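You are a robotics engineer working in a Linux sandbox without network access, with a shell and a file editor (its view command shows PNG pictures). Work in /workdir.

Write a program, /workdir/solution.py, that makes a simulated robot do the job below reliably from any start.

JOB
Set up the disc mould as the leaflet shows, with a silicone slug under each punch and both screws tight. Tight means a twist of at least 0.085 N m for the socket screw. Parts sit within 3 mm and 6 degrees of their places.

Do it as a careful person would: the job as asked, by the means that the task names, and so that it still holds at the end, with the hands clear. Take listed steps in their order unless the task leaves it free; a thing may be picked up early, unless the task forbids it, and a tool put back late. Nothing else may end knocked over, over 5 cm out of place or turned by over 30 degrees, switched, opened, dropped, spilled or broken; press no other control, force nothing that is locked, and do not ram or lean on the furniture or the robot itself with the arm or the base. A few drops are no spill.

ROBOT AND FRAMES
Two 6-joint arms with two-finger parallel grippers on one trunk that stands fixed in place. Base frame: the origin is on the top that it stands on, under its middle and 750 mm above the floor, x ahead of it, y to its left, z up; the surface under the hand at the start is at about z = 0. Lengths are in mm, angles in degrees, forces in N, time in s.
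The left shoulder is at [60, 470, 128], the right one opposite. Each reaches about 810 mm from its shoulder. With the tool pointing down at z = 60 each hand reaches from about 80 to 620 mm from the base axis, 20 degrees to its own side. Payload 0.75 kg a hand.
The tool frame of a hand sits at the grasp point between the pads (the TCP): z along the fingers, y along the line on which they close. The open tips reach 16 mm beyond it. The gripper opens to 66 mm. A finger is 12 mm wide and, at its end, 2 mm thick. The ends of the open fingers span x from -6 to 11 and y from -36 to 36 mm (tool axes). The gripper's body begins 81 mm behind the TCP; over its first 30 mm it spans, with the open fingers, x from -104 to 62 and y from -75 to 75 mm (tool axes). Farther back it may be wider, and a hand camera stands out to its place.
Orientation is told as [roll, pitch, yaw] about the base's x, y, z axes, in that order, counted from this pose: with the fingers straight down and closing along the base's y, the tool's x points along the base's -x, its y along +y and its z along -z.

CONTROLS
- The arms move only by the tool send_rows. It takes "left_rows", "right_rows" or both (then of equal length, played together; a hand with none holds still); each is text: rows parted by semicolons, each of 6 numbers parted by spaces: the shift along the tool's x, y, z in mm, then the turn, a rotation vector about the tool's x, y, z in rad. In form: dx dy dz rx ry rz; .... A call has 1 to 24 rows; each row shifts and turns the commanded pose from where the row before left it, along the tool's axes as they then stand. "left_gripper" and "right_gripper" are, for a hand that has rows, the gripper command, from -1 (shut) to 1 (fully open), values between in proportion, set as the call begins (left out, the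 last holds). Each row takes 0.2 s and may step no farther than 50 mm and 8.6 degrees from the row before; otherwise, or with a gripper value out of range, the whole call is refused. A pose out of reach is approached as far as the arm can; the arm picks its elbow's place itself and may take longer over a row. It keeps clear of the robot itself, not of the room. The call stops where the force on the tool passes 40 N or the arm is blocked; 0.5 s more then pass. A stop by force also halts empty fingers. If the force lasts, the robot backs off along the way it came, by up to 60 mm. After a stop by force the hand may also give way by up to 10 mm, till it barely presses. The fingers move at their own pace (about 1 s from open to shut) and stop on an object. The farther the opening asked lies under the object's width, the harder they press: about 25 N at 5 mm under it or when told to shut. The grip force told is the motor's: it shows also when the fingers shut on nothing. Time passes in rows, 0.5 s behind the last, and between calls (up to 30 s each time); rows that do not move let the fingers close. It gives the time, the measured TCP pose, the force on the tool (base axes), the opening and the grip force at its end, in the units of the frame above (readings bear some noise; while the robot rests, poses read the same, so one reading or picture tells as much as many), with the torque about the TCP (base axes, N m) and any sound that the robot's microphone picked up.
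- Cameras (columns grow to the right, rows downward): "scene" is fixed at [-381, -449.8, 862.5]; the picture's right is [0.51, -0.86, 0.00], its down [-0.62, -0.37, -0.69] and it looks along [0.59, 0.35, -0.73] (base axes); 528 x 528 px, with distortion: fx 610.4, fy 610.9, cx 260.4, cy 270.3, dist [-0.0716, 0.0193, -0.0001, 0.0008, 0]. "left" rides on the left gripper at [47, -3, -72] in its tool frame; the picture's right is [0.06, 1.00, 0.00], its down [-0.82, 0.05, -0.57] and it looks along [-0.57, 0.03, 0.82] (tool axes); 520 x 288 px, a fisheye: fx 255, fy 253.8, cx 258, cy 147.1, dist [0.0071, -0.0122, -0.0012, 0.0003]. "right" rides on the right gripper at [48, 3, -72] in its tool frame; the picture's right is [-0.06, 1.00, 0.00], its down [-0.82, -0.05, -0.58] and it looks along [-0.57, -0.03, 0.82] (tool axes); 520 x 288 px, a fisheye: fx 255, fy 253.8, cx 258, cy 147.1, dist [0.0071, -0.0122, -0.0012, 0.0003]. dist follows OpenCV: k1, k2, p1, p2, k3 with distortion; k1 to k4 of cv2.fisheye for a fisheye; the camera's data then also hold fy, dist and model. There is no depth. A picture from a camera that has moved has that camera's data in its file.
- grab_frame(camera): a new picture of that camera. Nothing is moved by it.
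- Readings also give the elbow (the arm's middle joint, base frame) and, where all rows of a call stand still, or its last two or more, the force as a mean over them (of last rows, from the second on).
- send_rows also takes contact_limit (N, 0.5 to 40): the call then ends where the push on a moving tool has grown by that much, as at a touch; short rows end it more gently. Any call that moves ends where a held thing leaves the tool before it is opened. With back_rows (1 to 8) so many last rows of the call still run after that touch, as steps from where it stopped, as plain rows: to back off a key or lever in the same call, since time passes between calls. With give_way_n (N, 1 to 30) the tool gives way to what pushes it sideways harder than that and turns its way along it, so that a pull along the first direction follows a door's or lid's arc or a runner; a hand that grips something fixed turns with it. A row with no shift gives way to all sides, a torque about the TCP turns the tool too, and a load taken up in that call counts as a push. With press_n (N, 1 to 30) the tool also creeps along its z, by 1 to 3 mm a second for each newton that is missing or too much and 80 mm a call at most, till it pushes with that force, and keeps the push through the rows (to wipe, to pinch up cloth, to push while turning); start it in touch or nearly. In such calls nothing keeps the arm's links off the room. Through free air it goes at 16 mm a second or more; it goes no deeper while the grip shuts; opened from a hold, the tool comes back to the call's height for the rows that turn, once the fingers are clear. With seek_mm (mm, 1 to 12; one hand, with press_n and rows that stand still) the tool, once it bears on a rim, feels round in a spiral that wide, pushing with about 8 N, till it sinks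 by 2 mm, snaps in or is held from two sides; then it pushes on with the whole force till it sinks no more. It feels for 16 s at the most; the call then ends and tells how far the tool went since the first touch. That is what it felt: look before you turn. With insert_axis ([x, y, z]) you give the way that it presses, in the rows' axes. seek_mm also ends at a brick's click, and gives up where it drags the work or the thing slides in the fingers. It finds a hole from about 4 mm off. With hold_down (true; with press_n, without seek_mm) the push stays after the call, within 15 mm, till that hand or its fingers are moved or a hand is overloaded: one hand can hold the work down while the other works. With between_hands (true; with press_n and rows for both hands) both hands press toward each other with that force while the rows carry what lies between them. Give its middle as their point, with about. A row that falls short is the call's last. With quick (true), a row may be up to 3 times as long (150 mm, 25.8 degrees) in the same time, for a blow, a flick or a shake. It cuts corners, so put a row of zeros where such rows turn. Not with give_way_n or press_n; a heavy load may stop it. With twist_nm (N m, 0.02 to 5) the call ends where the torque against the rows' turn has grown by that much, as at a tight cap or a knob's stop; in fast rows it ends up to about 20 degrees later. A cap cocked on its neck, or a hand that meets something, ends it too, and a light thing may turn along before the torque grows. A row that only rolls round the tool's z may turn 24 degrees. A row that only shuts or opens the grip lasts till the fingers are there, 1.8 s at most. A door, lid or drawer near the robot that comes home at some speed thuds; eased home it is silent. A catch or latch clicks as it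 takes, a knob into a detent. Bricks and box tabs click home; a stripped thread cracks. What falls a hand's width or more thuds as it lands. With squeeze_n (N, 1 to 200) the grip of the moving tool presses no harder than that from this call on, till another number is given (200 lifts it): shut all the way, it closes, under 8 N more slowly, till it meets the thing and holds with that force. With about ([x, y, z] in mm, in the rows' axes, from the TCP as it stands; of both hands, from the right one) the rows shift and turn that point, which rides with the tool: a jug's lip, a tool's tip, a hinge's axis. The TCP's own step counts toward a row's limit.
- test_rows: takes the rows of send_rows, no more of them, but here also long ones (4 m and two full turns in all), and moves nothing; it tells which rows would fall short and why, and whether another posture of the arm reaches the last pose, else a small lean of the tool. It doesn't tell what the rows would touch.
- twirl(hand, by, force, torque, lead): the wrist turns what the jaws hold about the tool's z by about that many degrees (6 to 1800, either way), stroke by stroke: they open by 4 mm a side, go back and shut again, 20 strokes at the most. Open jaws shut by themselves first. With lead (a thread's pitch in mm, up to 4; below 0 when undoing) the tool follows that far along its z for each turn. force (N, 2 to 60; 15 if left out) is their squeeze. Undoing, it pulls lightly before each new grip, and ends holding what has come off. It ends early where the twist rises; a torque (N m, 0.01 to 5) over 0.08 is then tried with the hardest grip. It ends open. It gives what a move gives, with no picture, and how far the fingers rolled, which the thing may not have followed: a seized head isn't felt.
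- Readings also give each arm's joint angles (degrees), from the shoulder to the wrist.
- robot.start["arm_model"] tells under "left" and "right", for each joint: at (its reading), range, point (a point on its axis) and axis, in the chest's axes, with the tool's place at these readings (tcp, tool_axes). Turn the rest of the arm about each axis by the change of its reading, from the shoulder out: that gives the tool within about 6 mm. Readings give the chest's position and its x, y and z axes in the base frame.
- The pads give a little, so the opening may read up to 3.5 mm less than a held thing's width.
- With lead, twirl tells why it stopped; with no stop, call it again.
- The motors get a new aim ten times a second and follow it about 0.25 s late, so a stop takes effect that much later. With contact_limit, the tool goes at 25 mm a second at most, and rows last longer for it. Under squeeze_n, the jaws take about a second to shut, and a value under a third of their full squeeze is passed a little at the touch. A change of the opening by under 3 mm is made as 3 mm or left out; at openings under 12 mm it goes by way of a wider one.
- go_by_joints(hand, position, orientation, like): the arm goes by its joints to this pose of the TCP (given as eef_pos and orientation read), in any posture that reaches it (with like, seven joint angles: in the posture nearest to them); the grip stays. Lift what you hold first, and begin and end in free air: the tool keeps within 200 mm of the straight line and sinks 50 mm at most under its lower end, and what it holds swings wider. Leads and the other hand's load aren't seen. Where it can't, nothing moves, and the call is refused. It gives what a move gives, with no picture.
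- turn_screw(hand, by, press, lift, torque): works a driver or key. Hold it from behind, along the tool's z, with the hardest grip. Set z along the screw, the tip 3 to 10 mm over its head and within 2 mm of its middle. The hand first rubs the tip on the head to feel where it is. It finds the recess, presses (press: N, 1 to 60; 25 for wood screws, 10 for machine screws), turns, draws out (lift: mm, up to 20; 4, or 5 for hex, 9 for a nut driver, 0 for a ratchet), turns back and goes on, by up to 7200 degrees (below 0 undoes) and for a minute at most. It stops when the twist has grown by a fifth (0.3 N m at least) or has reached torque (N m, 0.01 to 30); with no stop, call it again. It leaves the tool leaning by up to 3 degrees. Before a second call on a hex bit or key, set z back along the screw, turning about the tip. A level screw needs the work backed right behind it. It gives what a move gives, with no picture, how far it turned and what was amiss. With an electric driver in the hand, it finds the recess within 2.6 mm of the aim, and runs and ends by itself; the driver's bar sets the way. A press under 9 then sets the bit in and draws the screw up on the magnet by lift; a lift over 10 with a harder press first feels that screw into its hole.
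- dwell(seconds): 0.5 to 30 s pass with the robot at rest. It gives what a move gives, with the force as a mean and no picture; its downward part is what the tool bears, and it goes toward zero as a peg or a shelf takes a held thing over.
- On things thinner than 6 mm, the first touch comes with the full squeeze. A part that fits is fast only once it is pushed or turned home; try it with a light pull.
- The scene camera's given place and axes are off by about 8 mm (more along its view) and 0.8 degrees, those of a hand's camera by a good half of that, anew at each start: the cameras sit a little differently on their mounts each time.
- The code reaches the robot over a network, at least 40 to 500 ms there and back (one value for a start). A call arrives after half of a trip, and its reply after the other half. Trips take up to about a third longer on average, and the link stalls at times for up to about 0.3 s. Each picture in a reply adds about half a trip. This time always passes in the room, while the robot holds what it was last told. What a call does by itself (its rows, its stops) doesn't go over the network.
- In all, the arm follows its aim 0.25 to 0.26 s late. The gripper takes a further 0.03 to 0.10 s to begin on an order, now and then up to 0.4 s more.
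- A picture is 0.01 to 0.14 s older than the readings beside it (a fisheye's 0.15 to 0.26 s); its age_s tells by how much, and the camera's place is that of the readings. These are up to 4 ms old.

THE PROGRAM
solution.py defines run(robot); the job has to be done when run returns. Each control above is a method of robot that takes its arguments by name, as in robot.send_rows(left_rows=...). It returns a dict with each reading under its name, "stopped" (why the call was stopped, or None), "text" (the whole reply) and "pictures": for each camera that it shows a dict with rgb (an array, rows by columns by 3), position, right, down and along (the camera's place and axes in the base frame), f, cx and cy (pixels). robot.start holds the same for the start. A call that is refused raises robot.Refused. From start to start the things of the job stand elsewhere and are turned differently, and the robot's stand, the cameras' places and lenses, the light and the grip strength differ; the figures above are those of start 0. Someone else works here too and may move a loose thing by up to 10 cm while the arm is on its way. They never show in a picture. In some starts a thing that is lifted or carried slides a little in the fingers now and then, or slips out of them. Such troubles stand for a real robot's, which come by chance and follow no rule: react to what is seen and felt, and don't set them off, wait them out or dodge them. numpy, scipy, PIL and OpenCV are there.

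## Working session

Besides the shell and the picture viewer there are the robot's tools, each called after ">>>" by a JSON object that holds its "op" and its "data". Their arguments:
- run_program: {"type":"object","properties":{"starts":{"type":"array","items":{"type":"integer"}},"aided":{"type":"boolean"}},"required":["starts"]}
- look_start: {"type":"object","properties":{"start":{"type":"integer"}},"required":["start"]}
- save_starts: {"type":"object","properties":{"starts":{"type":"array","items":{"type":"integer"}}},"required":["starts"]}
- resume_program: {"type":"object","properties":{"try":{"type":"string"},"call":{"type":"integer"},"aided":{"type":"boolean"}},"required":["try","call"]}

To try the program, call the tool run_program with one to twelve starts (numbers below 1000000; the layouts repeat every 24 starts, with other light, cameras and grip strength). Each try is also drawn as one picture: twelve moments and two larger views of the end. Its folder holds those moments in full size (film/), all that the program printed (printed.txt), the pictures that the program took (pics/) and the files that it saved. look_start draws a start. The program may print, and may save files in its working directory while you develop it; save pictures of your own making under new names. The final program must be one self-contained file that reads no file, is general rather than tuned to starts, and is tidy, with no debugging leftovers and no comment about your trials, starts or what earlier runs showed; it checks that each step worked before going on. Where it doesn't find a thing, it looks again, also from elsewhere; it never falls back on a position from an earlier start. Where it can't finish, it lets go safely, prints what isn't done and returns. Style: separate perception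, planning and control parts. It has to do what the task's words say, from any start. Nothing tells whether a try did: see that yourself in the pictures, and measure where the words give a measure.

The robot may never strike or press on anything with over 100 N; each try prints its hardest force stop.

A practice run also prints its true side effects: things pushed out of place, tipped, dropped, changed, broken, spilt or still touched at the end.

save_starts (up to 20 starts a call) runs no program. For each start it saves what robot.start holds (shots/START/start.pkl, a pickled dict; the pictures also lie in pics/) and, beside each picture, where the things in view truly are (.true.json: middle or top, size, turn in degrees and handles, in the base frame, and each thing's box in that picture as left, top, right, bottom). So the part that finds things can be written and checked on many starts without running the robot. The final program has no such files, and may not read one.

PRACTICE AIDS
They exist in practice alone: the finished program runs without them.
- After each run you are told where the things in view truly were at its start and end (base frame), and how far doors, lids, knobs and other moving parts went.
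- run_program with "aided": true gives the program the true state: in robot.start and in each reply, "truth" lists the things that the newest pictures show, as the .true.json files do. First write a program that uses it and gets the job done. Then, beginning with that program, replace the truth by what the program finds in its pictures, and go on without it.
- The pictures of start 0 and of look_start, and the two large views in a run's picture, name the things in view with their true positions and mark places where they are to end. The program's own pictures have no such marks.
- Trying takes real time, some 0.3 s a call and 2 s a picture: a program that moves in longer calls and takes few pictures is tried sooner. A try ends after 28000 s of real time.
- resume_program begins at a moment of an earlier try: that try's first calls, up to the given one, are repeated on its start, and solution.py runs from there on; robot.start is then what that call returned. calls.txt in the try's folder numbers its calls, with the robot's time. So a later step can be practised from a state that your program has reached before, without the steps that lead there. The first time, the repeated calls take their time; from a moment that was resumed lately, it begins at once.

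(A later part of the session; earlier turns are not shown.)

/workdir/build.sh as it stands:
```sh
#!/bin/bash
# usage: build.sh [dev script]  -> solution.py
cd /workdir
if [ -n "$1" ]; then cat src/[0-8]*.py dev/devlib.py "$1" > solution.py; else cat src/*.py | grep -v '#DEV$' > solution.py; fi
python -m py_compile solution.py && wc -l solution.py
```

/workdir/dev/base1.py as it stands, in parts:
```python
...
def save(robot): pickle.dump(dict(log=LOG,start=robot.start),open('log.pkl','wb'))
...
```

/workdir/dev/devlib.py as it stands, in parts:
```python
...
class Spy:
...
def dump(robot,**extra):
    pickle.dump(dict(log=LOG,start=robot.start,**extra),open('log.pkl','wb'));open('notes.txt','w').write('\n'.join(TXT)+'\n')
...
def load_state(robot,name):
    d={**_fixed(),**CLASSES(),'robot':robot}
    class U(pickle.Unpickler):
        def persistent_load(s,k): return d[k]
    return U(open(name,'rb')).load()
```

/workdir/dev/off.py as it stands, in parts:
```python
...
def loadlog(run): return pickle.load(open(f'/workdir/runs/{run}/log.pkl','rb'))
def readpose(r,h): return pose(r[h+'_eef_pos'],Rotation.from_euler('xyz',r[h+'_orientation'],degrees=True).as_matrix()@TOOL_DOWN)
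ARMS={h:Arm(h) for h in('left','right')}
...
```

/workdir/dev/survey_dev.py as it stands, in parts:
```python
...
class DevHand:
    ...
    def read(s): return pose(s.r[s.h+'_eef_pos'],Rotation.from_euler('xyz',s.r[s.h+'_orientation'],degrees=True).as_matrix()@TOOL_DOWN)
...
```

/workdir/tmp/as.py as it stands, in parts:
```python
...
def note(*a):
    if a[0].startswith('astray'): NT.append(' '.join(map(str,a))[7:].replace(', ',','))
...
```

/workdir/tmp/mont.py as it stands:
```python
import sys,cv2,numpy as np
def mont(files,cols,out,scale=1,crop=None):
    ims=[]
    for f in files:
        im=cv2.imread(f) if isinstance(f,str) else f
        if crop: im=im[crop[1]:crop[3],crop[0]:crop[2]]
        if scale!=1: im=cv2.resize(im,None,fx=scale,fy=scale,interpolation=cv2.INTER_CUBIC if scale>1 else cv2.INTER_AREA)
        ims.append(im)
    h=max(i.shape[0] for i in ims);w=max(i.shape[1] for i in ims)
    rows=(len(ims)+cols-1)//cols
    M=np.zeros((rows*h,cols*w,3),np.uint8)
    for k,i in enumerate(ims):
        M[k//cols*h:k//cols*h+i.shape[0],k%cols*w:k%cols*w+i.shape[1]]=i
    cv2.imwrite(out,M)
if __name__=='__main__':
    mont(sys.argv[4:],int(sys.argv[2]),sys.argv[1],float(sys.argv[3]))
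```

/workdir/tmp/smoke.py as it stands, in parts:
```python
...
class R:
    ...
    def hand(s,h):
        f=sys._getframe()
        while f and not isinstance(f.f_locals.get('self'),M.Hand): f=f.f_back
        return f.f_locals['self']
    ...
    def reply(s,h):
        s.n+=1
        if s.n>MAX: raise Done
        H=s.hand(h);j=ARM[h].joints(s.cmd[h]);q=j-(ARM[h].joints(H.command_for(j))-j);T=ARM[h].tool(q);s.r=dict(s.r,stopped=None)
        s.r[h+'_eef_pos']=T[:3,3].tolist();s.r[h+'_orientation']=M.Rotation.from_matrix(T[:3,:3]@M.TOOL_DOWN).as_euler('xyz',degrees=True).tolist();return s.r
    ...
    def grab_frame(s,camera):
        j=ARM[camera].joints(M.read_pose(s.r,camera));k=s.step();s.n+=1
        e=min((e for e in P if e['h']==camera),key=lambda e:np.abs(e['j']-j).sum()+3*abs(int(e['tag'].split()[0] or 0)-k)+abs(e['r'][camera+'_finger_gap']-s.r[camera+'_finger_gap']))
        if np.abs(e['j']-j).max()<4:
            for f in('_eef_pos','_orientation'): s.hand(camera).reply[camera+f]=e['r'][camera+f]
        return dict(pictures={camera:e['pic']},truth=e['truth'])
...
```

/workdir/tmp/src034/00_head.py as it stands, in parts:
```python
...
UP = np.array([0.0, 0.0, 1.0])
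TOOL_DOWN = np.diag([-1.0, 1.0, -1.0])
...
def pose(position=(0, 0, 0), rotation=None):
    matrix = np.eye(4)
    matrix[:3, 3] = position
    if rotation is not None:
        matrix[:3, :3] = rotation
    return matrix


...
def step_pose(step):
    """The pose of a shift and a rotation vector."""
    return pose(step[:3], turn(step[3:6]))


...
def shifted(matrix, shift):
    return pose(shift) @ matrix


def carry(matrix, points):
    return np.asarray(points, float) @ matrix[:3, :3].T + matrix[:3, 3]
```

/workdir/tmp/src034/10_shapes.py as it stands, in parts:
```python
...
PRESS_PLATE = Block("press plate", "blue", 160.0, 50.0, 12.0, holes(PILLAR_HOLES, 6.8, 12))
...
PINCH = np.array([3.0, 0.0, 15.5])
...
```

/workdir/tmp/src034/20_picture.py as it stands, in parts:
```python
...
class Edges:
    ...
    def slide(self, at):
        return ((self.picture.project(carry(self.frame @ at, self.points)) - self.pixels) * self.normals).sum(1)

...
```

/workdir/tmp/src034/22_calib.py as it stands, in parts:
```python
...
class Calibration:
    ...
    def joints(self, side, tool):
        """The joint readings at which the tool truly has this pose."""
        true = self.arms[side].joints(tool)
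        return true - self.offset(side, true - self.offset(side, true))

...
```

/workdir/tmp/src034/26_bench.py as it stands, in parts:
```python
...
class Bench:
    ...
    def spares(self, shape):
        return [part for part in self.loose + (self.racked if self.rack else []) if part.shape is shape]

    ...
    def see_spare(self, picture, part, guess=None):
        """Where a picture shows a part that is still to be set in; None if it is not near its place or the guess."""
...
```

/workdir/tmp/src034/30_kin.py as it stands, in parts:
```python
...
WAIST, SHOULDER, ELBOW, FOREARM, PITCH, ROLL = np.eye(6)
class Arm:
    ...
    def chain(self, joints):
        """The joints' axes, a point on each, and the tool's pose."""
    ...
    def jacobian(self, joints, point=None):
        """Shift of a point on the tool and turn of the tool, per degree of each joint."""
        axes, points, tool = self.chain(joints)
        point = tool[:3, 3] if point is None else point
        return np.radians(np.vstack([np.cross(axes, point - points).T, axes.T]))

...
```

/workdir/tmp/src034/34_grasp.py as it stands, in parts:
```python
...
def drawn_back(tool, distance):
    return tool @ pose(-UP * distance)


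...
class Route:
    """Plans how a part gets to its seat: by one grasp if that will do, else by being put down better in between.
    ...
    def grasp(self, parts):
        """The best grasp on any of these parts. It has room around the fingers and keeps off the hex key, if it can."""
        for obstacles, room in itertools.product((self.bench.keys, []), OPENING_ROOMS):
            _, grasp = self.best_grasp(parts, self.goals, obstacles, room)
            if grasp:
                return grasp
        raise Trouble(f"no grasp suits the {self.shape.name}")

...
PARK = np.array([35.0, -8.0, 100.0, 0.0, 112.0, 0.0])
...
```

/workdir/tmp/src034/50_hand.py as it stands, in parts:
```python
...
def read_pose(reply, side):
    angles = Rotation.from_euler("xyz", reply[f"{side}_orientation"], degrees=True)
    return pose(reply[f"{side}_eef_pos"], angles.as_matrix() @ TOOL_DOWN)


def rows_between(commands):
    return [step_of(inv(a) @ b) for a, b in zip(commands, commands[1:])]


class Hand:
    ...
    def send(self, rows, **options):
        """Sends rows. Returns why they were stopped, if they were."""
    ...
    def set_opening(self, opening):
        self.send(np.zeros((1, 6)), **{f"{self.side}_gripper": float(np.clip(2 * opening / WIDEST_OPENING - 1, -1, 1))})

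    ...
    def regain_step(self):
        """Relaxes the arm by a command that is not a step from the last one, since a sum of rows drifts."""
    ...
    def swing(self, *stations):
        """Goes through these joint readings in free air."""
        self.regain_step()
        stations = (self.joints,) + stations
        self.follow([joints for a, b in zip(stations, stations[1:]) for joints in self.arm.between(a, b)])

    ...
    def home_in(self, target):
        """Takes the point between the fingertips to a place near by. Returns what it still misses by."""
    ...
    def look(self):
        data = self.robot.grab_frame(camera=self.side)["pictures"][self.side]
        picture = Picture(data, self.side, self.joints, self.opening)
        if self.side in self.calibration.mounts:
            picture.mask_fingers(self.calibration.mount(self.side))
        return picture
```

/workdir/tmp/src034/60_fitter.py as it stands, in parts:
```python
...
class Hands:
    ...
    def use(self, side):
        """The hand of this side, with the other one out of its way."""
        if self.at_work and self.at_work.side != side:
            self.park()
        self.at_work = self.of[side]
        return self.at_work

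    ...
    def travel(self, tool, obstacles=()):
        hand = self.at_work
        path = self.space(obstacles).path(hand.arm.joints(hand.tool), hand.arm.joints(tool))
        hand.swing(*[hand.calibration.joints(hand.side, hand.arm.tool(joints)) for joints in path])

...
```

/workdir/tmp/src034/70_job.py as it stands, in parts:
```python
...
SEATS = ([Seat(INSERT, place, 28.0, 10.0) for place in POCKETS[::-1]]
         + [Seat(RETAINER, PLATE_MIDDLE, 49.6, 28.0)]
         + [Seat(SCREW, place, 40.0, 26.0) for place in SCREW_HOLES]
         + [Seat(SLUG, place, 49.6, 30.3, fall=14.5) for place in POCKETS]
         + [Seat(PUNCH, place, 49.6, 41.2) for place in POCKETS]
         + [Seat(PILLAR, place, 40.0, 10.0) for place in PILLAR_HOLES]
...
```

View /workdir/tmp/v.png

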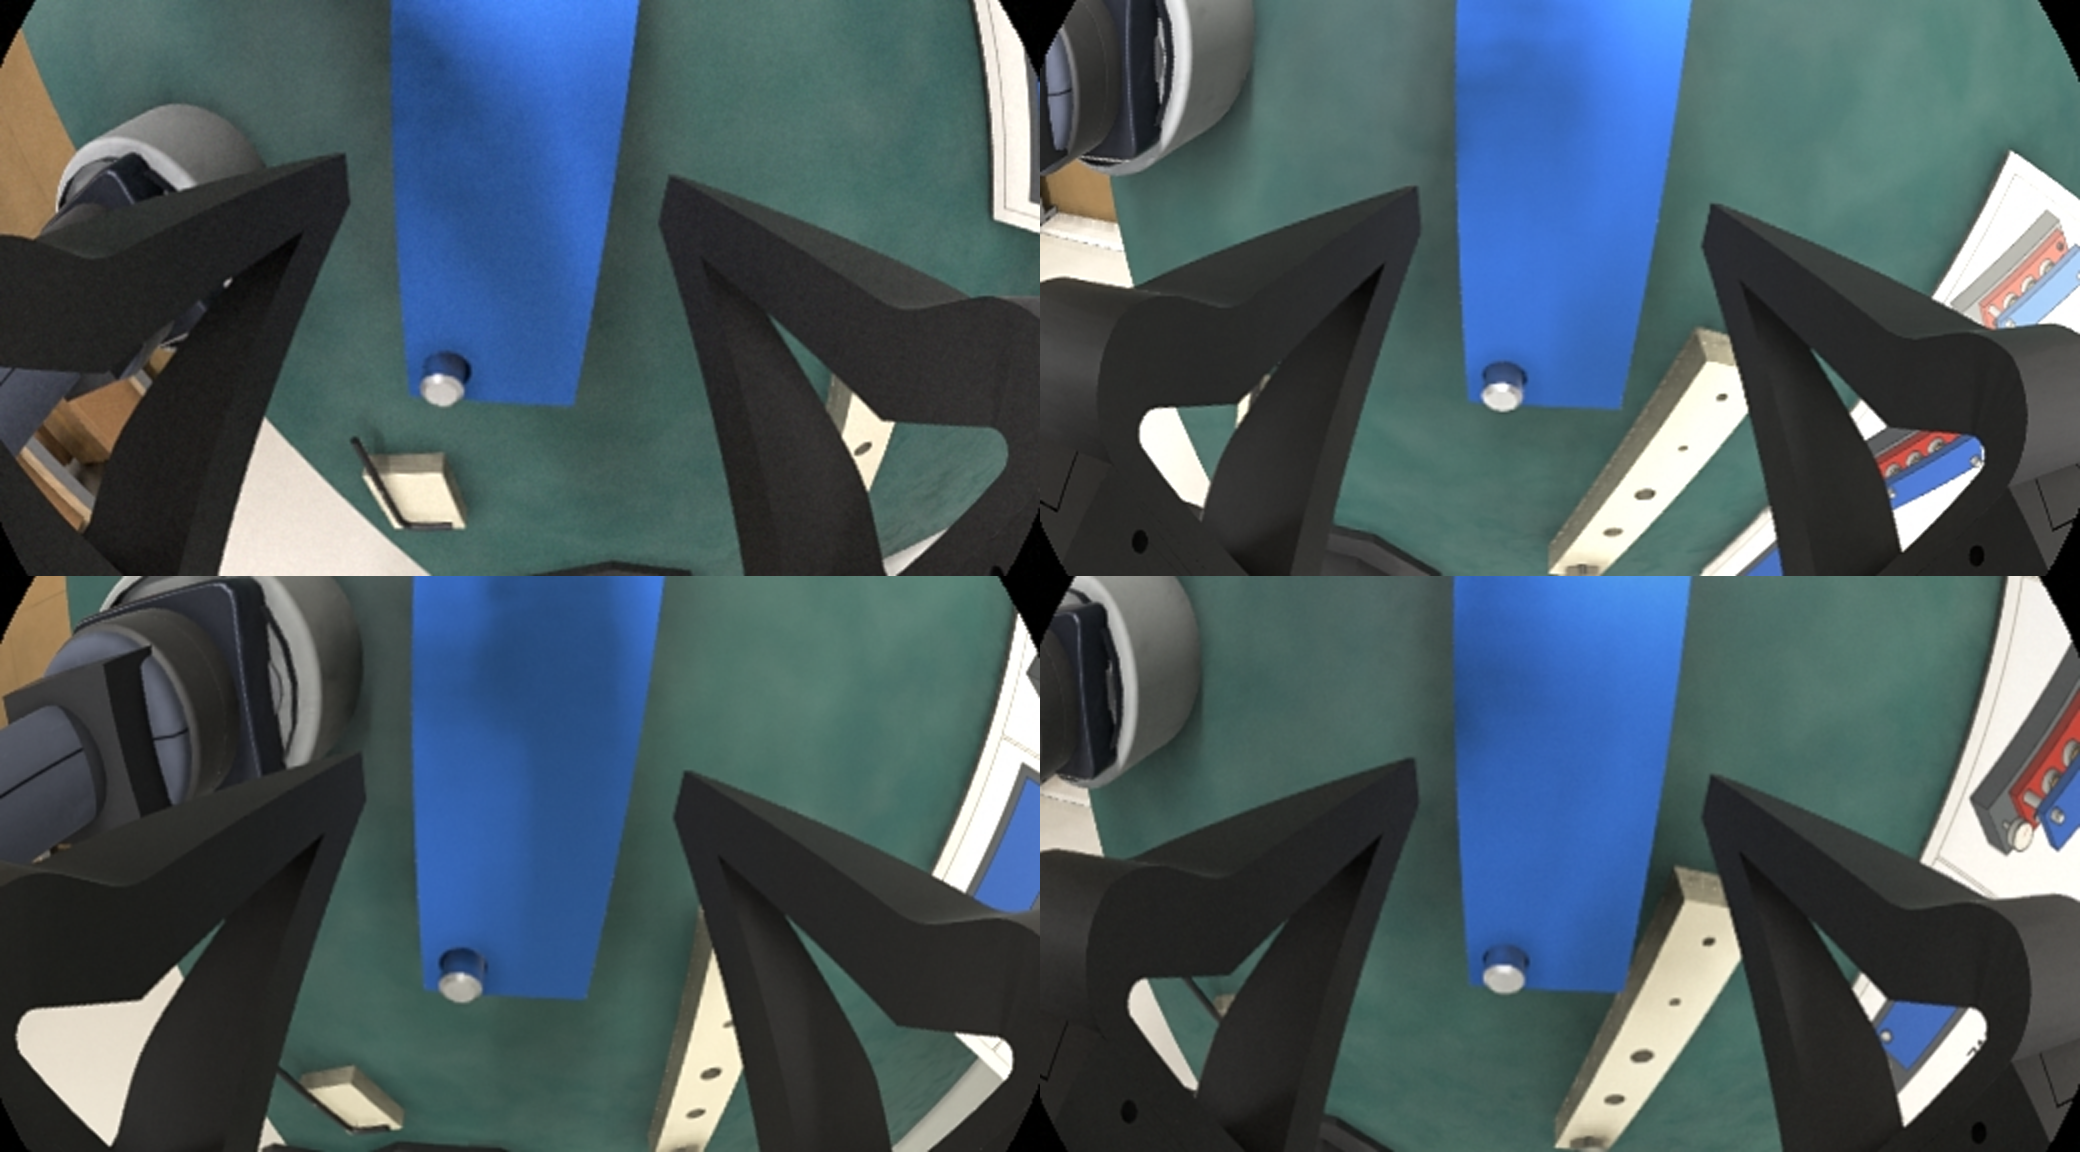

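```bash
cd /workdir; for s in 42 48 51 43 41; do echo == $s; grep "stroke.*twist" runs/034_start$s/notes.txt | sed 's/\[[^]]*\]//g' | cut -c1-190; done; grep -h "Not conf" runs/03[14]_start*/printed.txt; python - <<'E'
exec(open('/workdir/dev/off.py').read())
d=loadlog('034_start42')
for e in d['log']:
    if e['kind']=='send_rows' and e['k'].get('twist_nm')==0.085: print(e['r']['text'][:900]);print()
E
```

```text
== 42
 445   stroke 8.0 {'twist_nm': 0.06} 1.3 8.0  20.4 8.0  turned 4 stopped in row 3 (right hand): the torque grew by the amount asked; the commanded pose is 
 623   stroke 8.0 {'twist_nm': 0.085} 1.7 9.0  20.2 8.0  turned 84 stopped in row 13 (right hand): the torque grew by the amount asked; the commanded pose is
 687   stroke 8.0 {'twist_nm': 0.06} 0.3 9.0  19.8 9.0  turned 240 None
 693   stroke 8.0 {'twist_nm': 0.06} 0.3 9.0  20.2 8.5  turned 239 None
 701   stroke 8.0 {'twist_nm': 0.06} 1.1 9.0  19.9 8.8  turned 57 stopped in row 8 (left hand): the torque grew by the amount asked; the commanded pose is n
 867   stroke 8.0 {'twist_nm': 0.085} 0.7 8.5  19.7 8.5  turned 239 None
 874   stroke 8.0 {'twist_nm': 0.085} 1.5 8.0  20.3 8.0  turned 6 stopped in row 3 (left hand): the torque grew by the amount asked; the commanded pose is n
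== 48
 449   stroke 8.0 {'twist_nm': 0.06} 0.3 8.0  22.7 8.0  turned 4 stopped in row 3 (right hand): the torque grew by the amount asked; the commanded pose is 
 591   stroke 8.0 {'twist_nm': 0.085} 0.6 8.7  22.5 8.2  turned 30 stopped in row 5 (right hand): the torque grew by the amount asked; the commanded pose is 
 645   stroke 8.0 {'twist_nm': 0.06} 0.9 8.6  23.1 8.7  turned 10 stopped in row 3 (left hand): the torque grew by the amount asked; the commanded pose is n
 785   stroke 8.0 {'twist_nm': 0.085} 0.7 8.9  23.1 8.9  turned 240 None
 794   stroke 8.0 {'twist_nm': 0.085} 1.0 8.9  22.8 8.7  turned 32 stopped in row 5 (left hand): the torque grew by the amount asked; the commanded pose is n
== 51
 500   stroke 8.0 {'twist_nm': 0.06} 0.3 7.8  23.5 8.1  turned 17 stopped in row 3 (right hand): the torque grew by the amount asked; the commanded pose is 
 642   stroke 8.0 {'twist_nm': 0.085} 0.7 8.7  23.1 7.8  turned 208 stopped in row 4 (right hand): the torque grew by the amount asked; the commanded pose is 
 704   stroke 8.0 {'twist_nm': 0.06} 0.7 8.7  22.7 9.0  turned 26 stopped in row 5 (left hand): the torque grew by the amount asked; the commanded pose is n
 856   stroke 8.0 {'twist_nm': 0.085} 1.5 9.0  23.2 9.0  turned 37 stopped in row 6 (left hand): the torque grew by the amount asked; the commanded pose is n
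== 43
 486   stroke 8.0 {'twist_nm': 0.06} 0.6 8.1  28.2 8.1  turned 1 stopped in row 2 (right hand): the torque grew by the amount asked; the commanded pose is 
 574   stroke 8.0 {'twist_nm': 0.085} 0.5 7.8  28.0 7.8  turned 11 stopped in row 4 (right hand): the torque grew by the amount asked; the commanded pose is 
 632   stroke 8.0 {'twist_nm': 0.06} 1.3 8.7  28.4 8.7  turned 9 stopped in row 3 (left hand): the torque grew by the amount asked; the commanded pose is n
 722   stroke 8.0 {'twist_nm': 0.085} 0.2 8.7  27.9 8.7  turned 24 stopped in row 4 (left hand): the torque grew by the amount asked; the commanded pose is n
== 41
 466   stroke 8.0 {'twist_nm': 0.06} 2.1 7.5  33.2 7.5  turned 9 stopped in row 3 (right hand): the torque grew by the amount asked; the commanded pose is 
 540   stroke 8.0 {'twist_nm': 0.085} 1.0 8.5  32.8 7.8  turned 44 stopped in row 8 (right hand): the torque grew by the amount asked; the commanded pose is 
 599   stroke 8.0 {'twist_nm': 0.06} 0.7 8.5  33.8 8.5  turned 3 stopped in row 3 (left hand): the torque grew by the amount asked; the commanded pose is n
 664   stroke 8.0 {'twist_nm': 0.085} 0.5 8.2  33.0 8.2  turned 4 stopped in row 3 (left hand): the torque grew by the amount asked; the commanded pose is n
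clock: 889.4
left_eef_pos: [248.5, 336.6, 246.4]
left_orientation: [-1.7, 23.6, -36.4]
left_ft_force: [0.5, -0.5, 0.9]
left_moment: [-0.01, -0.02, -0.01]
left_finger_gap: 20.0
left_gripper_force: 0.0
left_joint angles: [34.4, -9.2, 0.0, 100.0, 1.0, 112.9, -1.4]
left_elbow: [69.0, 464.0, 433.9]
right_eef_pos: [185.9, -46.2, 62.3]
right_orientation: [0.0, -2.3, 103.7]
right_ft_force: [-1.3, -3.2, 0.0]
right_moment: [0.19, -0.12, 0.03]
right_finger_gap: 8.0
right_gripper_force: 19.9
right_joint angles: [72.9, 20.9, 0.0, 93.8, 1.3, 63.4, -31.4]
right_elbow: [108.0, -314.0, 386.9]
right joints allow a turn about the tool's z of: [200.0, -140.0]
chest position: [0.1, -0.1, 127.8]
chest axes: [[1.0, 0.0, 0.0], [0.0, 1.0, 0.0], [0.0, 0.0, 1.0]]
stopped in row 13 (right hand): the torque grew by the amount asked; the commanded pose is now the measured one

clock: 1303.1
left_eef_pos: [132.8, 77.9, 57.3]
left_orientation: [-1.8, -2.2, -144.1]
left_ft_force: [-0.8, 5.1, 0.2]
left_moment: [-0.26, 0.01, 0.11]
left_finger_gap: 8.5
left_gripper_force: 20.3
left_joint angles: [78.1, 15.6, 0.0, 103.0, 3.1, 62.1, -67.6]
left_elbow: [88.9, 334.9, 401.1]
right_eef_pos: [249.6, -333.5, 244.8]
right_orientation: [-0.8, 22.4, 29.6]
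right_ft_force: [0.9, 0.1, -0.3]
right_moment: [0.0, -0.05, 0.0]
right_finger_gap: 20.0
right_gripper_force: 0.1
right_joint angles: [34.8, -9.4, 0.0, 100.2, 1.3, 111.6, 5.2]
right_elbow: [68.0, -463.9, 434.1]
left joints allow a turn about the tool's z of: [100.0, -240.0]
chest position: [0.1, -0.1, 127.8]
chest axes: [[1.0, 0.0, 0.0], [0.0, 1.0, 0.0], [0.0, 0.0, 1.0]]

clock: 1305.7
left_eef_pos: [133.7, 80.6, 57.6]
left_orientation: [-0.2, -2.8, 161.6]
left_ft_force: [-0.8, 1.1, 0.1]
left_moment: [-0.14, -0.01, 0.12]
left_finger_gap: 8.5
left_gripper_force: 20.1
left_joint angles: [78.1, 15.7, 0.0, 103.0, 2.6, 62.9, -121.6]
left_elbow: [88.9, 334.9, 401.1]
right_eef_pos: [249.6, -333.5, 244.8]
right_orientation: [-0.8, 22.4, 29.6]
right_ft_force: [-0.9, 1.0, 0.5]
right_moment: [-0.03, -0.04, 0.02]
right_finger_gap: 20.0
right_gripper_force: 0.1
right_joint angles: [34.8, -9.4, 0.0, 100.2, 1.3, 111.6, 5.2]
right_elbow: [68.0, -463.9, 434.1]
left joints allow a turn about the tool's z of: [50.0, -290.0]
chest position: [0.1, -0.1, 127.8]
chest axes: [[1.0, 0.0, 0.0], [0.0, 1.0, 0.0], [0.0, 0.0, 1.0]]

clock: 1314.3
left_eef_pos: [137.1, 81.0, 58.3]
left_orientation: [1.7, 0.4, 34.4]
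left_ft_force: [0.5, 0.7, 1.3]
left_moment: [-0.16, -0.06, 0.04]
left_finger_gap: 8.0
left_gripper_force: 19.8
left_joint angles: [78.3, 15.6, 0.0, 102.9, 1.2, 62.9, 112.1]
left_elbow: [88.0, 335.1, 401.2]
right_eef_pos: [249.6, -333.5, 244.8]
right_orientation: [-0.8, 22.4, 29.6]
right_ft_force: [0.1, 0.0, -0.4]
right_moment: [-0.01, 0.0, -0.03]
right_finger_gap: 20.0
right_gripper_force: 0.0
right_joint angles: [34.8, -9.4, 0.0, 100.2, 1.3, 111.6, 5.2]
right_elbow: [68.0, -463.9, 434.1]
left joints allow a turn about the tool's z of: [280.0, -60.0]
chest position: [0.1, -0.1, 127.8]
chest axes: [[1.0, 0.0, 0.0], [0.0, 1.0, 0.0], [0.0, 0.0, 1.0]]
stopped in row 3 (left hand): the torque grew by the amount asked; the commanded pose is now the measured one
```

```bash
cd /workdir; python - <<'E'
exec(open('/workdir/dev/off.py').read())
G={}
for run in sorted(glob.glob('/workdir/runs/0*_start*')):
    s=int(run.split('start')[1])
    if s in G: continue
    try: d=loadlog(run.split('/')[-1])
    except Exception as e: continue
    g=[e['r'][h+'_gripper_force'] for e in d['log'] if e['kind']!='pic' and 'r' in e and 'left_finger_gap' in e['r'] for h in('left','right') if e['r'][h+'_gripper_force']>12]
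    if len(g)>10:G[s]=round(float(np.median(g)),1)
print(sorted(G.items()));print(sorted(G.values()))
E
```

```text
Traceback (most recent call last):
  File "<stdin>", line 8, in <module>
TypeError: list indices must be integers or slices, not str
```

```bash
cd /workdir; python - <<'E'
exec(open('/workdir/dev/off.py').read())
G={}
for run in sorted(glob.glob('/workdir/runs/0[123]*_start*')):
    s=int(run.split('start')[1])
    if s in G: continue
    try:
        d=loadlog(run.split('/')[-1])
        g=[e['r'][h+'_gripper_force'] for e in d['log'] if e['kind']!='pic' and 'r' in e and 'left_finger_gap' in e['r'] for h in('left','right') if e['r'][h+'_gripper_force']>12]
    except Exception as e: continue
    if len(g)>10:G[s]=round(float(np.median(g)),1)
print(sorted(G.items()));print(sorted(G.values()))
E
```

```text
[(0, 25.0), (1, 26.0), (2, 33.0), (3, 32.9), (4, 23.0), (5, 27.9), (6, 29.0), (7, 33.0), (8, 33.0), (9, 32.9), (10, 33.0), (11, 27.0), (12, 31.0), (13, 33.0), (14, 30.0), (15, 33.0), (16, 33.0), (17, 25.0), (18, 33.0), (19, 21.0), (20, 33.0), (21, 33.0), (22, 22.0), (23, 21.0), (41, 33.0), (42, 20.0), (43, 28.0), (44, 33.0), (45, 33.0), (46, 33.0), (47, 33.0), (48, 23.0), (49, 33.0), (50, 33.0), (51, 23.0), (52, 33.0)]
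[20.0, 21.0, 21.0, 22.0, 23.0, 23.0, 23.0, 25.0, 25.0, 26.0, 27.0, 27.9, 28.0, 29.0, 30.0, 31.0, 32.9, 32.9, 33.0, 33.0, 33.0, 33.0, 33.0, 33.0, 33.0, 33.0, 33.0, 33.0, 33.0, 33.0, 33.0, 33.0, 33.0, 33.0, 33.0, 33.0]
```

```bash
cd /workdir; cat > tmp/fr.py <<'E'
exec(open('/workdir/dev/off.py').read())
D=[]
for run in sorted(glob.glob('/workdir/runs/03[34]_start*')):
    try:d=loadlog(run.split('/')[-1])
    except Exception: continue
    prev=None
    for e in d['log']:
        if e['kind'] not in('send_rows','go_by_joints'):continue
        r=e['r']
        if prev is not None and e['kind']=='send_rows':
            for h in('left','right'):
                if h+'_rows' not in e['k'] or r[h+'_gripper_force']>3 or r['stopped']:continue
                a=ARMS[h];q=a.joints(readpose(r,h));q0=a.joints(readpose(prev,h))
                rows=np.array([[float(x) for x in w.split()] for w in e['k'][h+'_rows'].split(';')])
                if len(rows)<3: continue
                T=readpose(r,h);back=T@inv(step_pose(rows[-3])@step_pose(rows[-2])@step_pose(rows[-1]));dq=q-a.joints(back)
                J=np.degrees(a.jacobian(q));J[:3]/=1000
                tau=J.T@np.r_[r[h+'_ft_force'],r[h+'_moment']]
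                ax,pts,tool=a.chain(q)
                lev=[np.cross(tool[:3,3]-100*tool[:3,2]-pts[j],-UP)@ax[j] for j in range(6)]
                D.append(np.r_[tau,dq,lev,int(run.split('start')[1]),tool[2,2],tool[2,0],tool[2,1]])
        prev=r
D=np.array(D);np.save('/workdir/tmp/fr.npy',D);print(len(D))
for j in range(6):
    print('joint',j)
    L=np.abs(D[:,12+j]);qs=np.unique(np.quantile(L,[0,.2,.4,.6,.8,.93,1]))
    for lo,hi in zip(qs,qs[1:]):
        m=(L>=lo)&(L<=hi);p=m&(D[:,6+j]>1);n=m&(D[:,6+j]<-1)
        if p.sum()>5 and n.sum()>5:print('  lever %.0f  n %d %d half band %.3f mid %.3f sd %.3f'%(L[m].mean(),p.sum(),n.sum(),(np.median(D[n,j])-np.median(D[p,j]))/2,(np.median(D[n,j])+np.median(D[p,j]))/2,D[p,j].std()))
E
python tmp/fr.py
```

```text
5446
joint 0
joint 1
  lever 245  n 293 212 half band 0.326 mid -0.377 sd 0.327
  lever 278  n 171 380 half band 0.552 mid -0.370 sd 0.445
  lever 355  n 360 120 half band 0.609 mid -0.302 sd 0.807
  lever 392  n 286 191 half band 1.285 mid 0.349 sd 0.928
  lever 451  n 96 101 half band 0.652 mid 1.260 sd 0.932
  lever 515  n 61 26 half band -0.648 mid 0.461 sd 1.174
joint 2
  lever 227  n 551 61 half band 1.022 mid -0.033 sd 0.651
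  lever 254  n 386 64 half band 1.323 mid -0.251 sd 0.689
  lever 269  n 339 159 half band 1.578 mid -0.513 sd 0.694
  lever 281  n 79 303 half band 2.200 mid 0.074 sd 0.865
  lever 291  n 133 329 half band 1.324 mid -0.179 sd 0.939
  lever 305  n 145 175 half band 2.008 mid -0.730 sd 0.607
joint 3
  lever 2  n 6 7 half band 0.044 mid 0.067 sd 0.088
  lever 2  n 7 6 half band 0.020 mid 0.080 sd 0.050
  lever 6  n 12 6 half band 0.023 mid 0.060 sd 0.085
  lever 18  n 49 39 half band -0.070 mid -0.043 sd 0.312
joint 4
  lever 1  n 241 481 half band 0.205 mid -0.211 sd 0.829
  lever 4  n 201 568 half band 0.220 mid -0.247 sd 0.708
  lever 13  n 192 423 half band 0.259 mid -0.178 sd 1.107
  lever 30  n 360 379 half band 0.719 mid -0.624 sd 0.665
  lever 46  n 156 31 half band 0.826 mid -0.474 sd 0.737
  lever 51  n 55 43 half band 0.552 mid -0.187 sd 0.863
joint 5
  lever 0  n 268 209 half band 0.018 mid -0.001 sd 0.031
  lever 0  n 254 196 half band 0.016 mid -0.001 sd 0.031
  lever 0  n 144 161 half band 0.013 mid -0.002 sd 0.037
  lever 0  n 102 108 half band 0.004 mid 0.005 sd 0.038
  lever 0  n 58 59 half band 0.006 mid 0.006 sd 0.040
  lever 0  n 43 33 half band 0.010 mid 0.003 sd 0.040
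```

```bash
cd /workdir; cat > tmp/fr.py <<'E'
exec(open('/workdir/dev/off.py').read())
D=[]
for run in sorted(glob.glob('/workdir/runs/03[34]_start*')):
    try:d=loadlog(run.split('/')[-1])
    except Exception: continue
    cmd={};age={}
    for e in d['log']:
        if e['kind']=='go_by_joints':
            k=e['k'];cmd[k['hand']]=pose(k['position'],Rotation.from_euler('xyz',k['orientation'],degrees=True).as_matrix()@TOOL_DOWN);age[k['hand']]=0
        if e['kind']!='send_rows':continue
        r=e['r']
        for h in('left','right'):
            if h+'_rows' not in e['k'] or h not in cmd:continue
            if r['stopped']: del cmd[h];continue
            a=ARMS[h];rows=np.array([[float(x) for x in w.split()] for w in e['k'][h+'_rows'].split(';')]);C=[cmd[h]]
            for w in rows:C.append(C[-1]@step_pose(w))
            cmd[h]=C[-1];age[h]+=1
            if len(rows)<4 or r[h+'_gripper_force']>3 or age[h]>4 or np.abs(rows[-1]).max()>0: continue
            q=a.joints(readpose(r,h));qc=a.joints(C[-1]);dq=qc-a.joints(C[-3]);dq2=qc-a.joints(C[-4])
            ax,pts,tool=a.chain(q)
            lev=[np.cross(tool[:3,3]-100*tool[:3,2]-pts[j],-UP)@ax[j] for j in range(6)]
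            D.append(np.r_[qc-q,np.where(dq*dq2>0,dq,0),lev,int(run.split('start')[1])])
D=np.array(D);print(len(D))
for j in range(6):
    print('joint',j)
    L=np.abs(D[:,12+j]);qs=np.unique(np.quantile(L,[0,.2,.4,.6,.8,.93,1])) if j not in(0,5) else [0,1]
    for lo,hi in zip(qs,qs[1:]):
        m=(L>=lo)&(L<=hi);p=m&(D[:,6+j]>.3);n=m&(D[:,6+j]<-.3)
        if p.sum()>5 and n.sum()>5:print('  lever %.0f  n %d %d half band %.3f mid %.3f sd %.3f'%(D[m,12+j].mean(),p.sum(),n.sum(),(np.median(D[p,j])-np.median(D[n,j]))/2,(np.median(D[n,j])+np.median(D[p,j]))/2,D[p,j].std()))
for s in np.unique(D[:,-1]):
    E=D[D[:,-1]==s];print(int(s),[round((np.median(E[E[:,6+j]>.3,j])-np.median(E[E[:,6+j]<-.3,j]))/2,2) for j in (0,1,2,4,5)],end='; ')
E
python tmp/fr.py 2>&1 | sed 's/np.float64//g'
```

```text
3795
joint 0
  lever 0  n 1135 1507 half band 0.155 mid 0.004 sd 0.164
joint 1
  lever 246  n 171 195 half band 0.410 mid -0.434 sd 0.267
  lever 271  n 34 222 half band 0.463 mid -0.563 sd 0.134
  lever 317  n 250 262 half band 0.494 mid -0.628 sd 0.147
  lever 371  n 225 20 half band 0.614 mid -0.825 sd 0.194
  lever 412  n 220 90 half band 0.659 mid -0.910 sd 0.240
  lever 491  n 95 41 half band 0.803 mid -1.101 sd 0.207
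joint 2
  lever 231  n 423 31 half band 0.380 mid -0.349 sd 0.205
  lever 253  n 259 51 half band 0.388 mid -0.405 sd 0.163
  lever 267  n 405 111 half band 0.393 mid -0.413 sd 0.228
  lever 281  n 68 184 half band 0.412 mid -0.432 sd 0.192
  lever 290  n 140 125 half band 0.434 mid -0.414 sd 0.230
  lever 305  n 148 55 half band 0.466 mid -0.487 sd 0.177
joint 3
  lever 1  n 9 15 half band 0.120 mid 0.002 sd 0.093
  lever 1  n 8 9 half band 0.183 mid 0.032 sd 0.067
  lever -2  n 8 10 half band 0.072 mid 0.025 sd 0.113
  lever -3  n 48 37 half band 0.276 mid 0.027 sd 0.258
joint 4
  lever 1  n 53 508 half band 0.266 mid 0.035 sd 0.190
  lever -1  n 67 409 half band 0.215 mid 0.008 sd 0.259
  lever -27  n 378 170 half band 0.278 mid 0.006 sd 0.167
  lever -47  n 47 11 half band 0.202 mid 0.108 sd 0.136
  lever -52  n 45 22 half band 0.256 mid 0.054 sd 0.110
joint 5
  lever -0  n 619 550 half band 0.171 mid -0.007 sd 0.218
0 [(0.14), (0.54), (0.42), (0.29), (0.12)]; 1 [(0.19), (0.41), (0.42), (0.33), (0.34)]; 2 [(0.17), (0.5), (0.34), (0.22), (0.2)]; 17 [(0.12), (0.41), (0.41), (0.22), (0.16)]; 18 [(0.16), (0.49), (0.44), (0.24), (0.14)]; 19 [(0.16), (0.43), (0.4), (0.25), (0.13)]; 20 [(0.12), (0.48), (0.37), (0.27), (0.18)]; 21 [(0.17), (0.47), (0.43), (0.26), (0.18)]; 22 [(0.18), (0.49), (0.46), (0.29), (0.21)]; 23 [(0.12), (0.47), (0.34), (0.3), (0.23)]; 41 [(0.16), (0.38), (0.44), (0.23), (0.15)]; 42 [(0.13), (0.51), (0.38), (0.26), (0.24)]; 43 [(0.19), (0.38), (0.41), (0.29), (0.15)]; 44 [(0.12), (0.44), (0.4), (0.25), (0.16)]; 45 [(0.15), (0.46), (0.53), (0.26), (0.19)]; 46 [(0.17), (0.45), (0.54), (0.26), (0.18)]; 47 [(0.15), (0.46), (0.41), (0.23), (0.14)]; 48 [(0.14), (0.47), (0.34), (0.24), (0.15)]; 49 [(0.19), (0.41), (0.44), (0.26), (0.24)]; 50 [(0.16), (0.45),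 (0.41), (0.17), (0.19)]; 51 [(0.14), (0.44), (0.54), (0.27), (0.36)]; 52 [(0.12), (0.46), (0.42), (0.29), (0.19)]; 
```

```bash
cd /workdir
cat runs/034_start41/steps.txt | head -3
cat > dev/e22.py <<'E'
def checkpoint(*a): pass
def run(robot):
    import traceback
    robot=Spy(robot);job=load_state(robot,'/workdir/runs/034_start41/state1.pkl');OUT=[]
    try:
        H=job.hands;hand=H.use('left');bench=job.bench
        LEVEL=np.array([45,-20,80,0,30,0.])
        def rec(tag,stop=None):
            T=read_pose(hand.reply,'left');OUT.append((tag,hand.joints[5],hand.arm.joints(hand.command)[5],np.dot(hand.reply['left_moment'],T[:3,2]),hand.reply['left_joint angles'][6],hand.opening,bool(stop)))
        def rolls(to,pace,**o):
            q=hand.arm.joints(hand.command);n=int(abs(to-q[5])/pace)+1
            return hand.send(rows_between([hand.command]+[hand.arm.tool(q+ROLL*(to-q[5])*(k+1)/n) for k in range(n)])+[np.zeros(6)],**o)
        def sweeps(tag,n):
            for k in range(n):
                for sg in(1,-1):
                    hand.regain_step()
                    for a in np.arange(-90,91,5)*sg:
                        rolls(a+k*1.3,3);rec((tag,sg))
        hand.set_opening(66);hand.swing(LEVEL);sweeps('empty',1)
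        hand.swing(PARK)
        part=bench.spares(PRESS_PLATE)[0];g=Route(bench,SEATS[-2]).grasp([part])
        H.travel(drawn_back(g.tool(part.pose),35));seen=bench.see_spare(hand.look(),part)
        tool=g.tool(seen)@pose((-60,0,2))
        hand.slide(drawn_back(tool,25));hand.slide(tool,6);hand.home_in(carry(tool,PINCH));hand.set_opening(0);hand.look()
        hand.slide(shifted(hand.tool,UP*190),6);hand.look()
        hand.swing(PARK+PITCH*-30,LEVEL+PITCH*-12);hand.swing(LEVEL);hand.look();robot.grab_frame(camera='scene') if 0 else 0
        sweeps('plate',3);hand.look()
        for X in(0.02,0.04,0.06,0.085,0.11):
            for sg in(1,-1,1,-1):
                hand.regain_step();rolls(-sg*8,8);rolls(0,4);rec(('base',X));s=rolls(sg*92,4,twist_nm=X);rec(('twist',X),s)
        hand.look()
    except Exception: note(traceback.format_exc());print('CRASH')
    finally: dump(robot,out=OUT)
E
./build.sh dev/e22.py; cat tmp/smoke.py
```

```text
0 survey the bench call 0
1 set in the insert at (24.0, 0.0) call 82
2 set in the insert at (-12.0, 0.0) call 132
2798 solution.py
# kinematic mock: runs solution.py against the logged pictures of a run. usage: smoke.py RUN [max calls]
import sys,os,pickle,time,numpy as np
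src=open('/workdir/solution.py').read();import types;M=types.ModuleType('solution');sys.modules['solution']=M;exec(compile(src,'solution.py','exec'),M.__dict__)
d=pickle.load(open('/workdir/runs/%s/log.pkl'%sys.argv[1],'rb'));MAX=int(sys.argv[2]) if len(sys.argv)>2 else 10**9
os.makedirs('/tmp/smoke',exist_ok=True);os.chdir('/tmp/smoke')
ARM={h:M.Arm(h) for h in M.SIDES};P=[e for e in d['log'] if e['kind']=='pic']
for e in P: e['j']=ARM[e['h']].joints(M.read_pose(e['r'],e['h']))
class Done(BaseException): pass
class R:
    class Refused(Exception): pass
    def __init__(s): s.start=d['start'];s.r={k:v for k,v in s.start.items() if k!='pictures'};s.cmd={h:M.read_pose(s.r,h) for h in M.SIDES};s.n=0
    def hand(s,h):
        f=sys._getframe()
        while f and not isinstance(f.f_locals.get('self'),M.Hand): f=f.f_back
        return f.f_locals['self']
    def step(s):
        f=sys._getframe()
        while f and 'step' not in f.f_locals or (f and not isinstance(f.f_locals['step'],M.Step)): f=f.f_back
        return M.leaflet_steps().index(f.f_locals['step']) if f else 99
    def reply(s,h):
        s.n+=1
        if s.n>MAX: raise Done
        H=s.hand(h);j=ARM[h].joints(s.cmd[h]);q=j-(ARM[h].joints(H.command_for(j))-j);T=ARM[h].tool(q);s.r=dict(s.r,stopped=None)
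        s.r[h+'_eef_pos']=T[:3,3].tolist();s.r[h+'_orientation']=M.Rotation.from_matrix(T[:3,:3]@M.TOOL_DOWN).as_euler('xyz',degrees=True).tolist();return s.r
    def send_rows(s,**k):
        h='left' if 'left_rows' in k else 'right'
        for row in k[h+'_rows'].split(';'):
            v=np.array(row.split(),float);assert np.linalg.norm(v[:3])<=50*(1+2*k.get('quick',0)) and np.linalg.norm(v[3:])<=.1501*(1+2*k.get('quick',0)),v
            s.cmd[h]=s.cmd[h]@M.step_pose(v)
        r=s.reply(h)
        if h+'_gripper' in k:
            g=k[h+'_gripper'];f=sys._getframe()
            while f and f.f_code.co_name not in('take','stroke'): f=f.f_back
            r[h+'_finger_gap']=33*(g+1) if g>-1 else (f.f_locals.get('width',9)-.7 if f else 0);r[h+'_gripper_force']=30*(g==-1)
        if 'twist_nm' in k: r['stopped']='the torque grew'
        return r
    def go_by_joints(s,hand,position,orientation,like):
        s.cmd[hand]=M.read_pose({hand+'_eef_pos':position,hand+'_orientation':orientation},hand);return s.reply(hand)
    def grab_frame(s,camera):
        j=ARM[camera].joints(M.read_pose(s.r,camera));k=s.step();s.n+=1
        e=min((e for e in P if e['h']==camera),key=lambda e:np.abs(e['j']-j).sum()+3*abs(int(e['tag'].split()[0] or 0)-k)+abs(e['r'][camera+'_finger_gap']-s.r[camera+'_finger_gap']))
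        if np.abs(e['j']-j).max()<4:
            for f in('_eef_pos','_orientation'): s.hand(camera).reply[camera+f]=e['r'][camera+f]
        return dict(pictures={camera:e['pic']},truth=e['truth'])
t0=time.time();r=R()
try: M.run(r)
except Done: pass
print('calls',r.n,'%.0f s'%(time.time()-t0))
if os.path.exists('notes.txt'): os.system('grep -E "==|TROUBLE|Error" notes.txt | cut -c1-110 | tail -25')
```

>>> {"op": "resume_program", "data": {"try": "034_start41", "call": 82, "aided": true}}

```text
start 41: the program ran to its end; ended at 1010 s after 423 calls; force stops 0; side effects: dm press is still touched; picture: runs/035_start41/film.png
truly, at the start (base frame, mm): mould bolster middle [179.0, -46.0, 14.0], turned -68.0 degrees; cavity insert middle [77.0, 105.0, 20.0], turned -96.0 degrees; silicone slug middle [180.0, -187.0, 6.0], turned -82.0 degrees; brass punch middle [72.0, -250.0, 14.0], turned -91.0 degrees; cavity insert middle [18.0, 143.0, 20.0], turned -76.0 degrees; silicone slug middle [115.0, -242.0, 6.0], turned -63.0 degrees; brass punch middle [138.0, -182.0, 14.0], turned -74.0 degrees; cavity insert middle [12.0, 262.0, 20.0], turned -111.0 degrees; silicone slug middle [109.0, -301.0, 6.0], turned -113.0 degrees; brass punch middle [155.0, -287.0, 14.0], turned -88.0 degrees; retainer plate middle [168.0, 206.0, 6.0], turned -109.0 degrees; press plate middle [276.0, 190.0, 6.0], turned -92.0 degrees; guide pillar middle [285.0, -285.0, 44.0], turned -96.0 degrees; guide pillar middle [280.0, -334.0, 44.0], turned -96.0 degrees; stem thermometer middle [273.0, -392.0, 28.0], turned -96.0 degrees; socket screw middle [294.0, -195.0, 26.0], turned -96.0 degrees
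truly, at the end (base frame, mm): mould bolster middle [179.0, -46.0, 14.0], turned -68.0 degrees; cavity insert middle [77.0, 105.0, 20.0], turned -96.0 degrees; silicone slug middle [180.0, -187.0, 6.0], turned -82.0 degrees; brass punch middle [72.0, -250.0, 14.0], turned -91.0 degrees; cavity insert middle [18.0, 143.0, 20.0], turned -76.0 degrees; silicone slug middle [115.0, -242.0, 6.0], turned -63.0 degrees; brass punch middle [138.0, -182.0, 14.0], turned -74.0 degrees; cavity insert middle [12.0, 262.0, 20.0], turned -111.0 degrees; silicone slug middle [109.0, -301.0, 6.0], turned -113.0 degrees; brass punch middle [155.0, -287.0, 14.0], turned -88.0 degrees; retainer plate middle [168.0, 206.0, 6.0], turned -109.0 degrees; press plate middle [443.0, 195.0, 474.0], turned -138.0 degrees; guide pillar middle [285.0, -285.0, 44.0], turned -96.0 degrees; guide pillar middle [280.0, -334.0, 44.0], turned -96.0 degrees; stem thermometer middle [273.0, -392.0, 28.0], turned -96.0 degrees; socket screw middle [294.0, -195.0, 26.0], turned -96.0 degrees
```

```bash
cd /workdir; python - <<'E'
exec(open('/workdir/dev/off.py').read())
d=loadlog('035_start41');O=d['out']
for e in d['log']:
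    if e['kind']=='pic':print(e['n'],[(t['centre'],t['tilt'],t['yaw']) for t in e['truth'] if 'press' in t['name']])
for tag in('empty','plate'):
    print(tag)
    for lo in range(-90,90,20):
        s='%4d'%(lo+10)
        R={sg:np.array([o[1:6] for o in O if o[0]==(tag,sg) and lo<=o[1]<lo+20 and not(o[1]*sg<-87)]) for sg in(1,-1)}
        lag={sg:(R[sg][:,1]-R[sg][:,0]) for sg in R};m={sg:R[sg][:,2] for sg in R}
        print(s,'lag mid %.2f half %.2f sd %.2f | mom mid %.3f half %.3f n %d'%((lag[1].mean()+lag[-1].mean())/2,(lag[1].mean()-lag[-1].mean())/2,lag[1].std(),(m[1].mean()+m[-1].mean())/2,(m[1].mean()-m[-1].mean())/2,len(m[1])))
for o in O:
    if o[0][0] in('twist',):print(o[0],np.round(o[1:4],2),o[-1])
E
```

```text
85 [([276.0, 190.0, 6.0], 0, -92.0)]
91 [([276.0, 190.0, 6.0], 0, -92.0)]
94 [([274.0, 189.0, 192.0], 0, -92.0)]
100 [([369.0, 168.0, 500.0], 86, -71.0)]
330 [([434.0, 202.0, 534.0], 82, -137.0)]
423 [([443.0, 195.0, 474.0], 71, -138.0)]
empty
 -80 lag mid 0.45 half 0.44 sd 0.14 | mom mid 0.024 half 0.040 n 4
 -60 lag mid 0.21 half 0.63 sd 0.10 | mom mid 0.017 half 0.066 n 4
 -40 lag mid 0.47 half 0.58 sd 0.19 | mom mid 0.001 half 0.070 n 4
 -20 lag mid 0.43 half 0.50 sd 0.21 | mom mid 0.062 half 0.039 n 4
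   0 lag mid 0.31 half 0.71 sd 0.28 | mom mid 0.031 half 0.059 n 3
  20 lag mid -0.12 half 0.32 sd 0.66 | mom mid -0.009 half 0.057 n 5
  40 lag mid -0.10 half 0.60 sd 0.05 | mom mid 0.012 half 0.052 n 4
  60 lag mid 0.24 half 0.63 sd 0.15 | mom mid -0.014 half 0.068 n 3
  80 lag mid -0.07 half 0.37 sd 0.59 | mom mid 0.002 half 0.045 n 5
plate
 -80 lag mid -0.94 half 0.21 sd 0.50 | mom mid -0.177 half 0.021 n 10
 -60 lag mid -0.74 half 0.15 sd 0.53 | mom mid -0.145 half 0.012 n 11
 -40 lag mid -0.73 half 0.14 sd 0.36 | mom mid -0.123 half 0.021 n 12
 -20 lag mid -0.34 half 0.26 sd 0.47 | mom mid -0.079 half 0.029 n 12
   0 lag mid 0.16 half -0.05 sd 0.51 | mom mid -0.011 half 0.010 n 13
  20 lag mid 0.43 half 0.31 sd 0.57 | mom mid 0.058 half 0.029 n 11
  40 lag mid 0.61 half 0.04 sd 0.45 | mom mid 0.113 half 0.017 n 13
  60 lag mid 0.77 half 0.13 sd 0.46 | mom mid 0.148 half 0.027 n 12
  80 lag mid 0.97 half 0.33 sd 0.41 | mom mid 0.166 half 0.031 n 13
('twist', 0.02) [90.96 92.    0.15] False
('twist', 0.02) [-90.8  -92.    -0.21] False
('twist', 0.02) [90.69 92.    0.23] False
('twist', 0.02) [-79.01 -79.01  -0.08] True
('twist', 0.04) [91.27 92.    0.13] False
('twist', 0.04) [-90.06 -92.    -0.23] False
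('twist', 0.04) [90.7  92.    0.16] False
('twist', 0.04) [-90.62 -92.    -0.14] False
('twist', 0.06) [91.2  92.    0.15] False
('twist', 0.06) [-91.56 -92.    -0.16] False
('twist', 0.06) [90.78 92.    0.25] False
('twist', 0.06) [-91.57 -92.    -0.17] False
('twist', 0.085) [91.05 92.    0.17] False
('twist', 0.085) [-91.01 -92.    -0.19] False
('twist', 0.085) [90.58 92.    0.09] False
('twist', 0.085) [-91.27 -92.    -0.13] False
('twist', 0.11) [90.37 92.    0.21] False
('twist', 0.11) [-90.63 -92.    -0.26] False
('twist', 0.11) [91.06 92.    0.16] False
('twist', 0.11) [-90.86 -92.    -0.23] False
```

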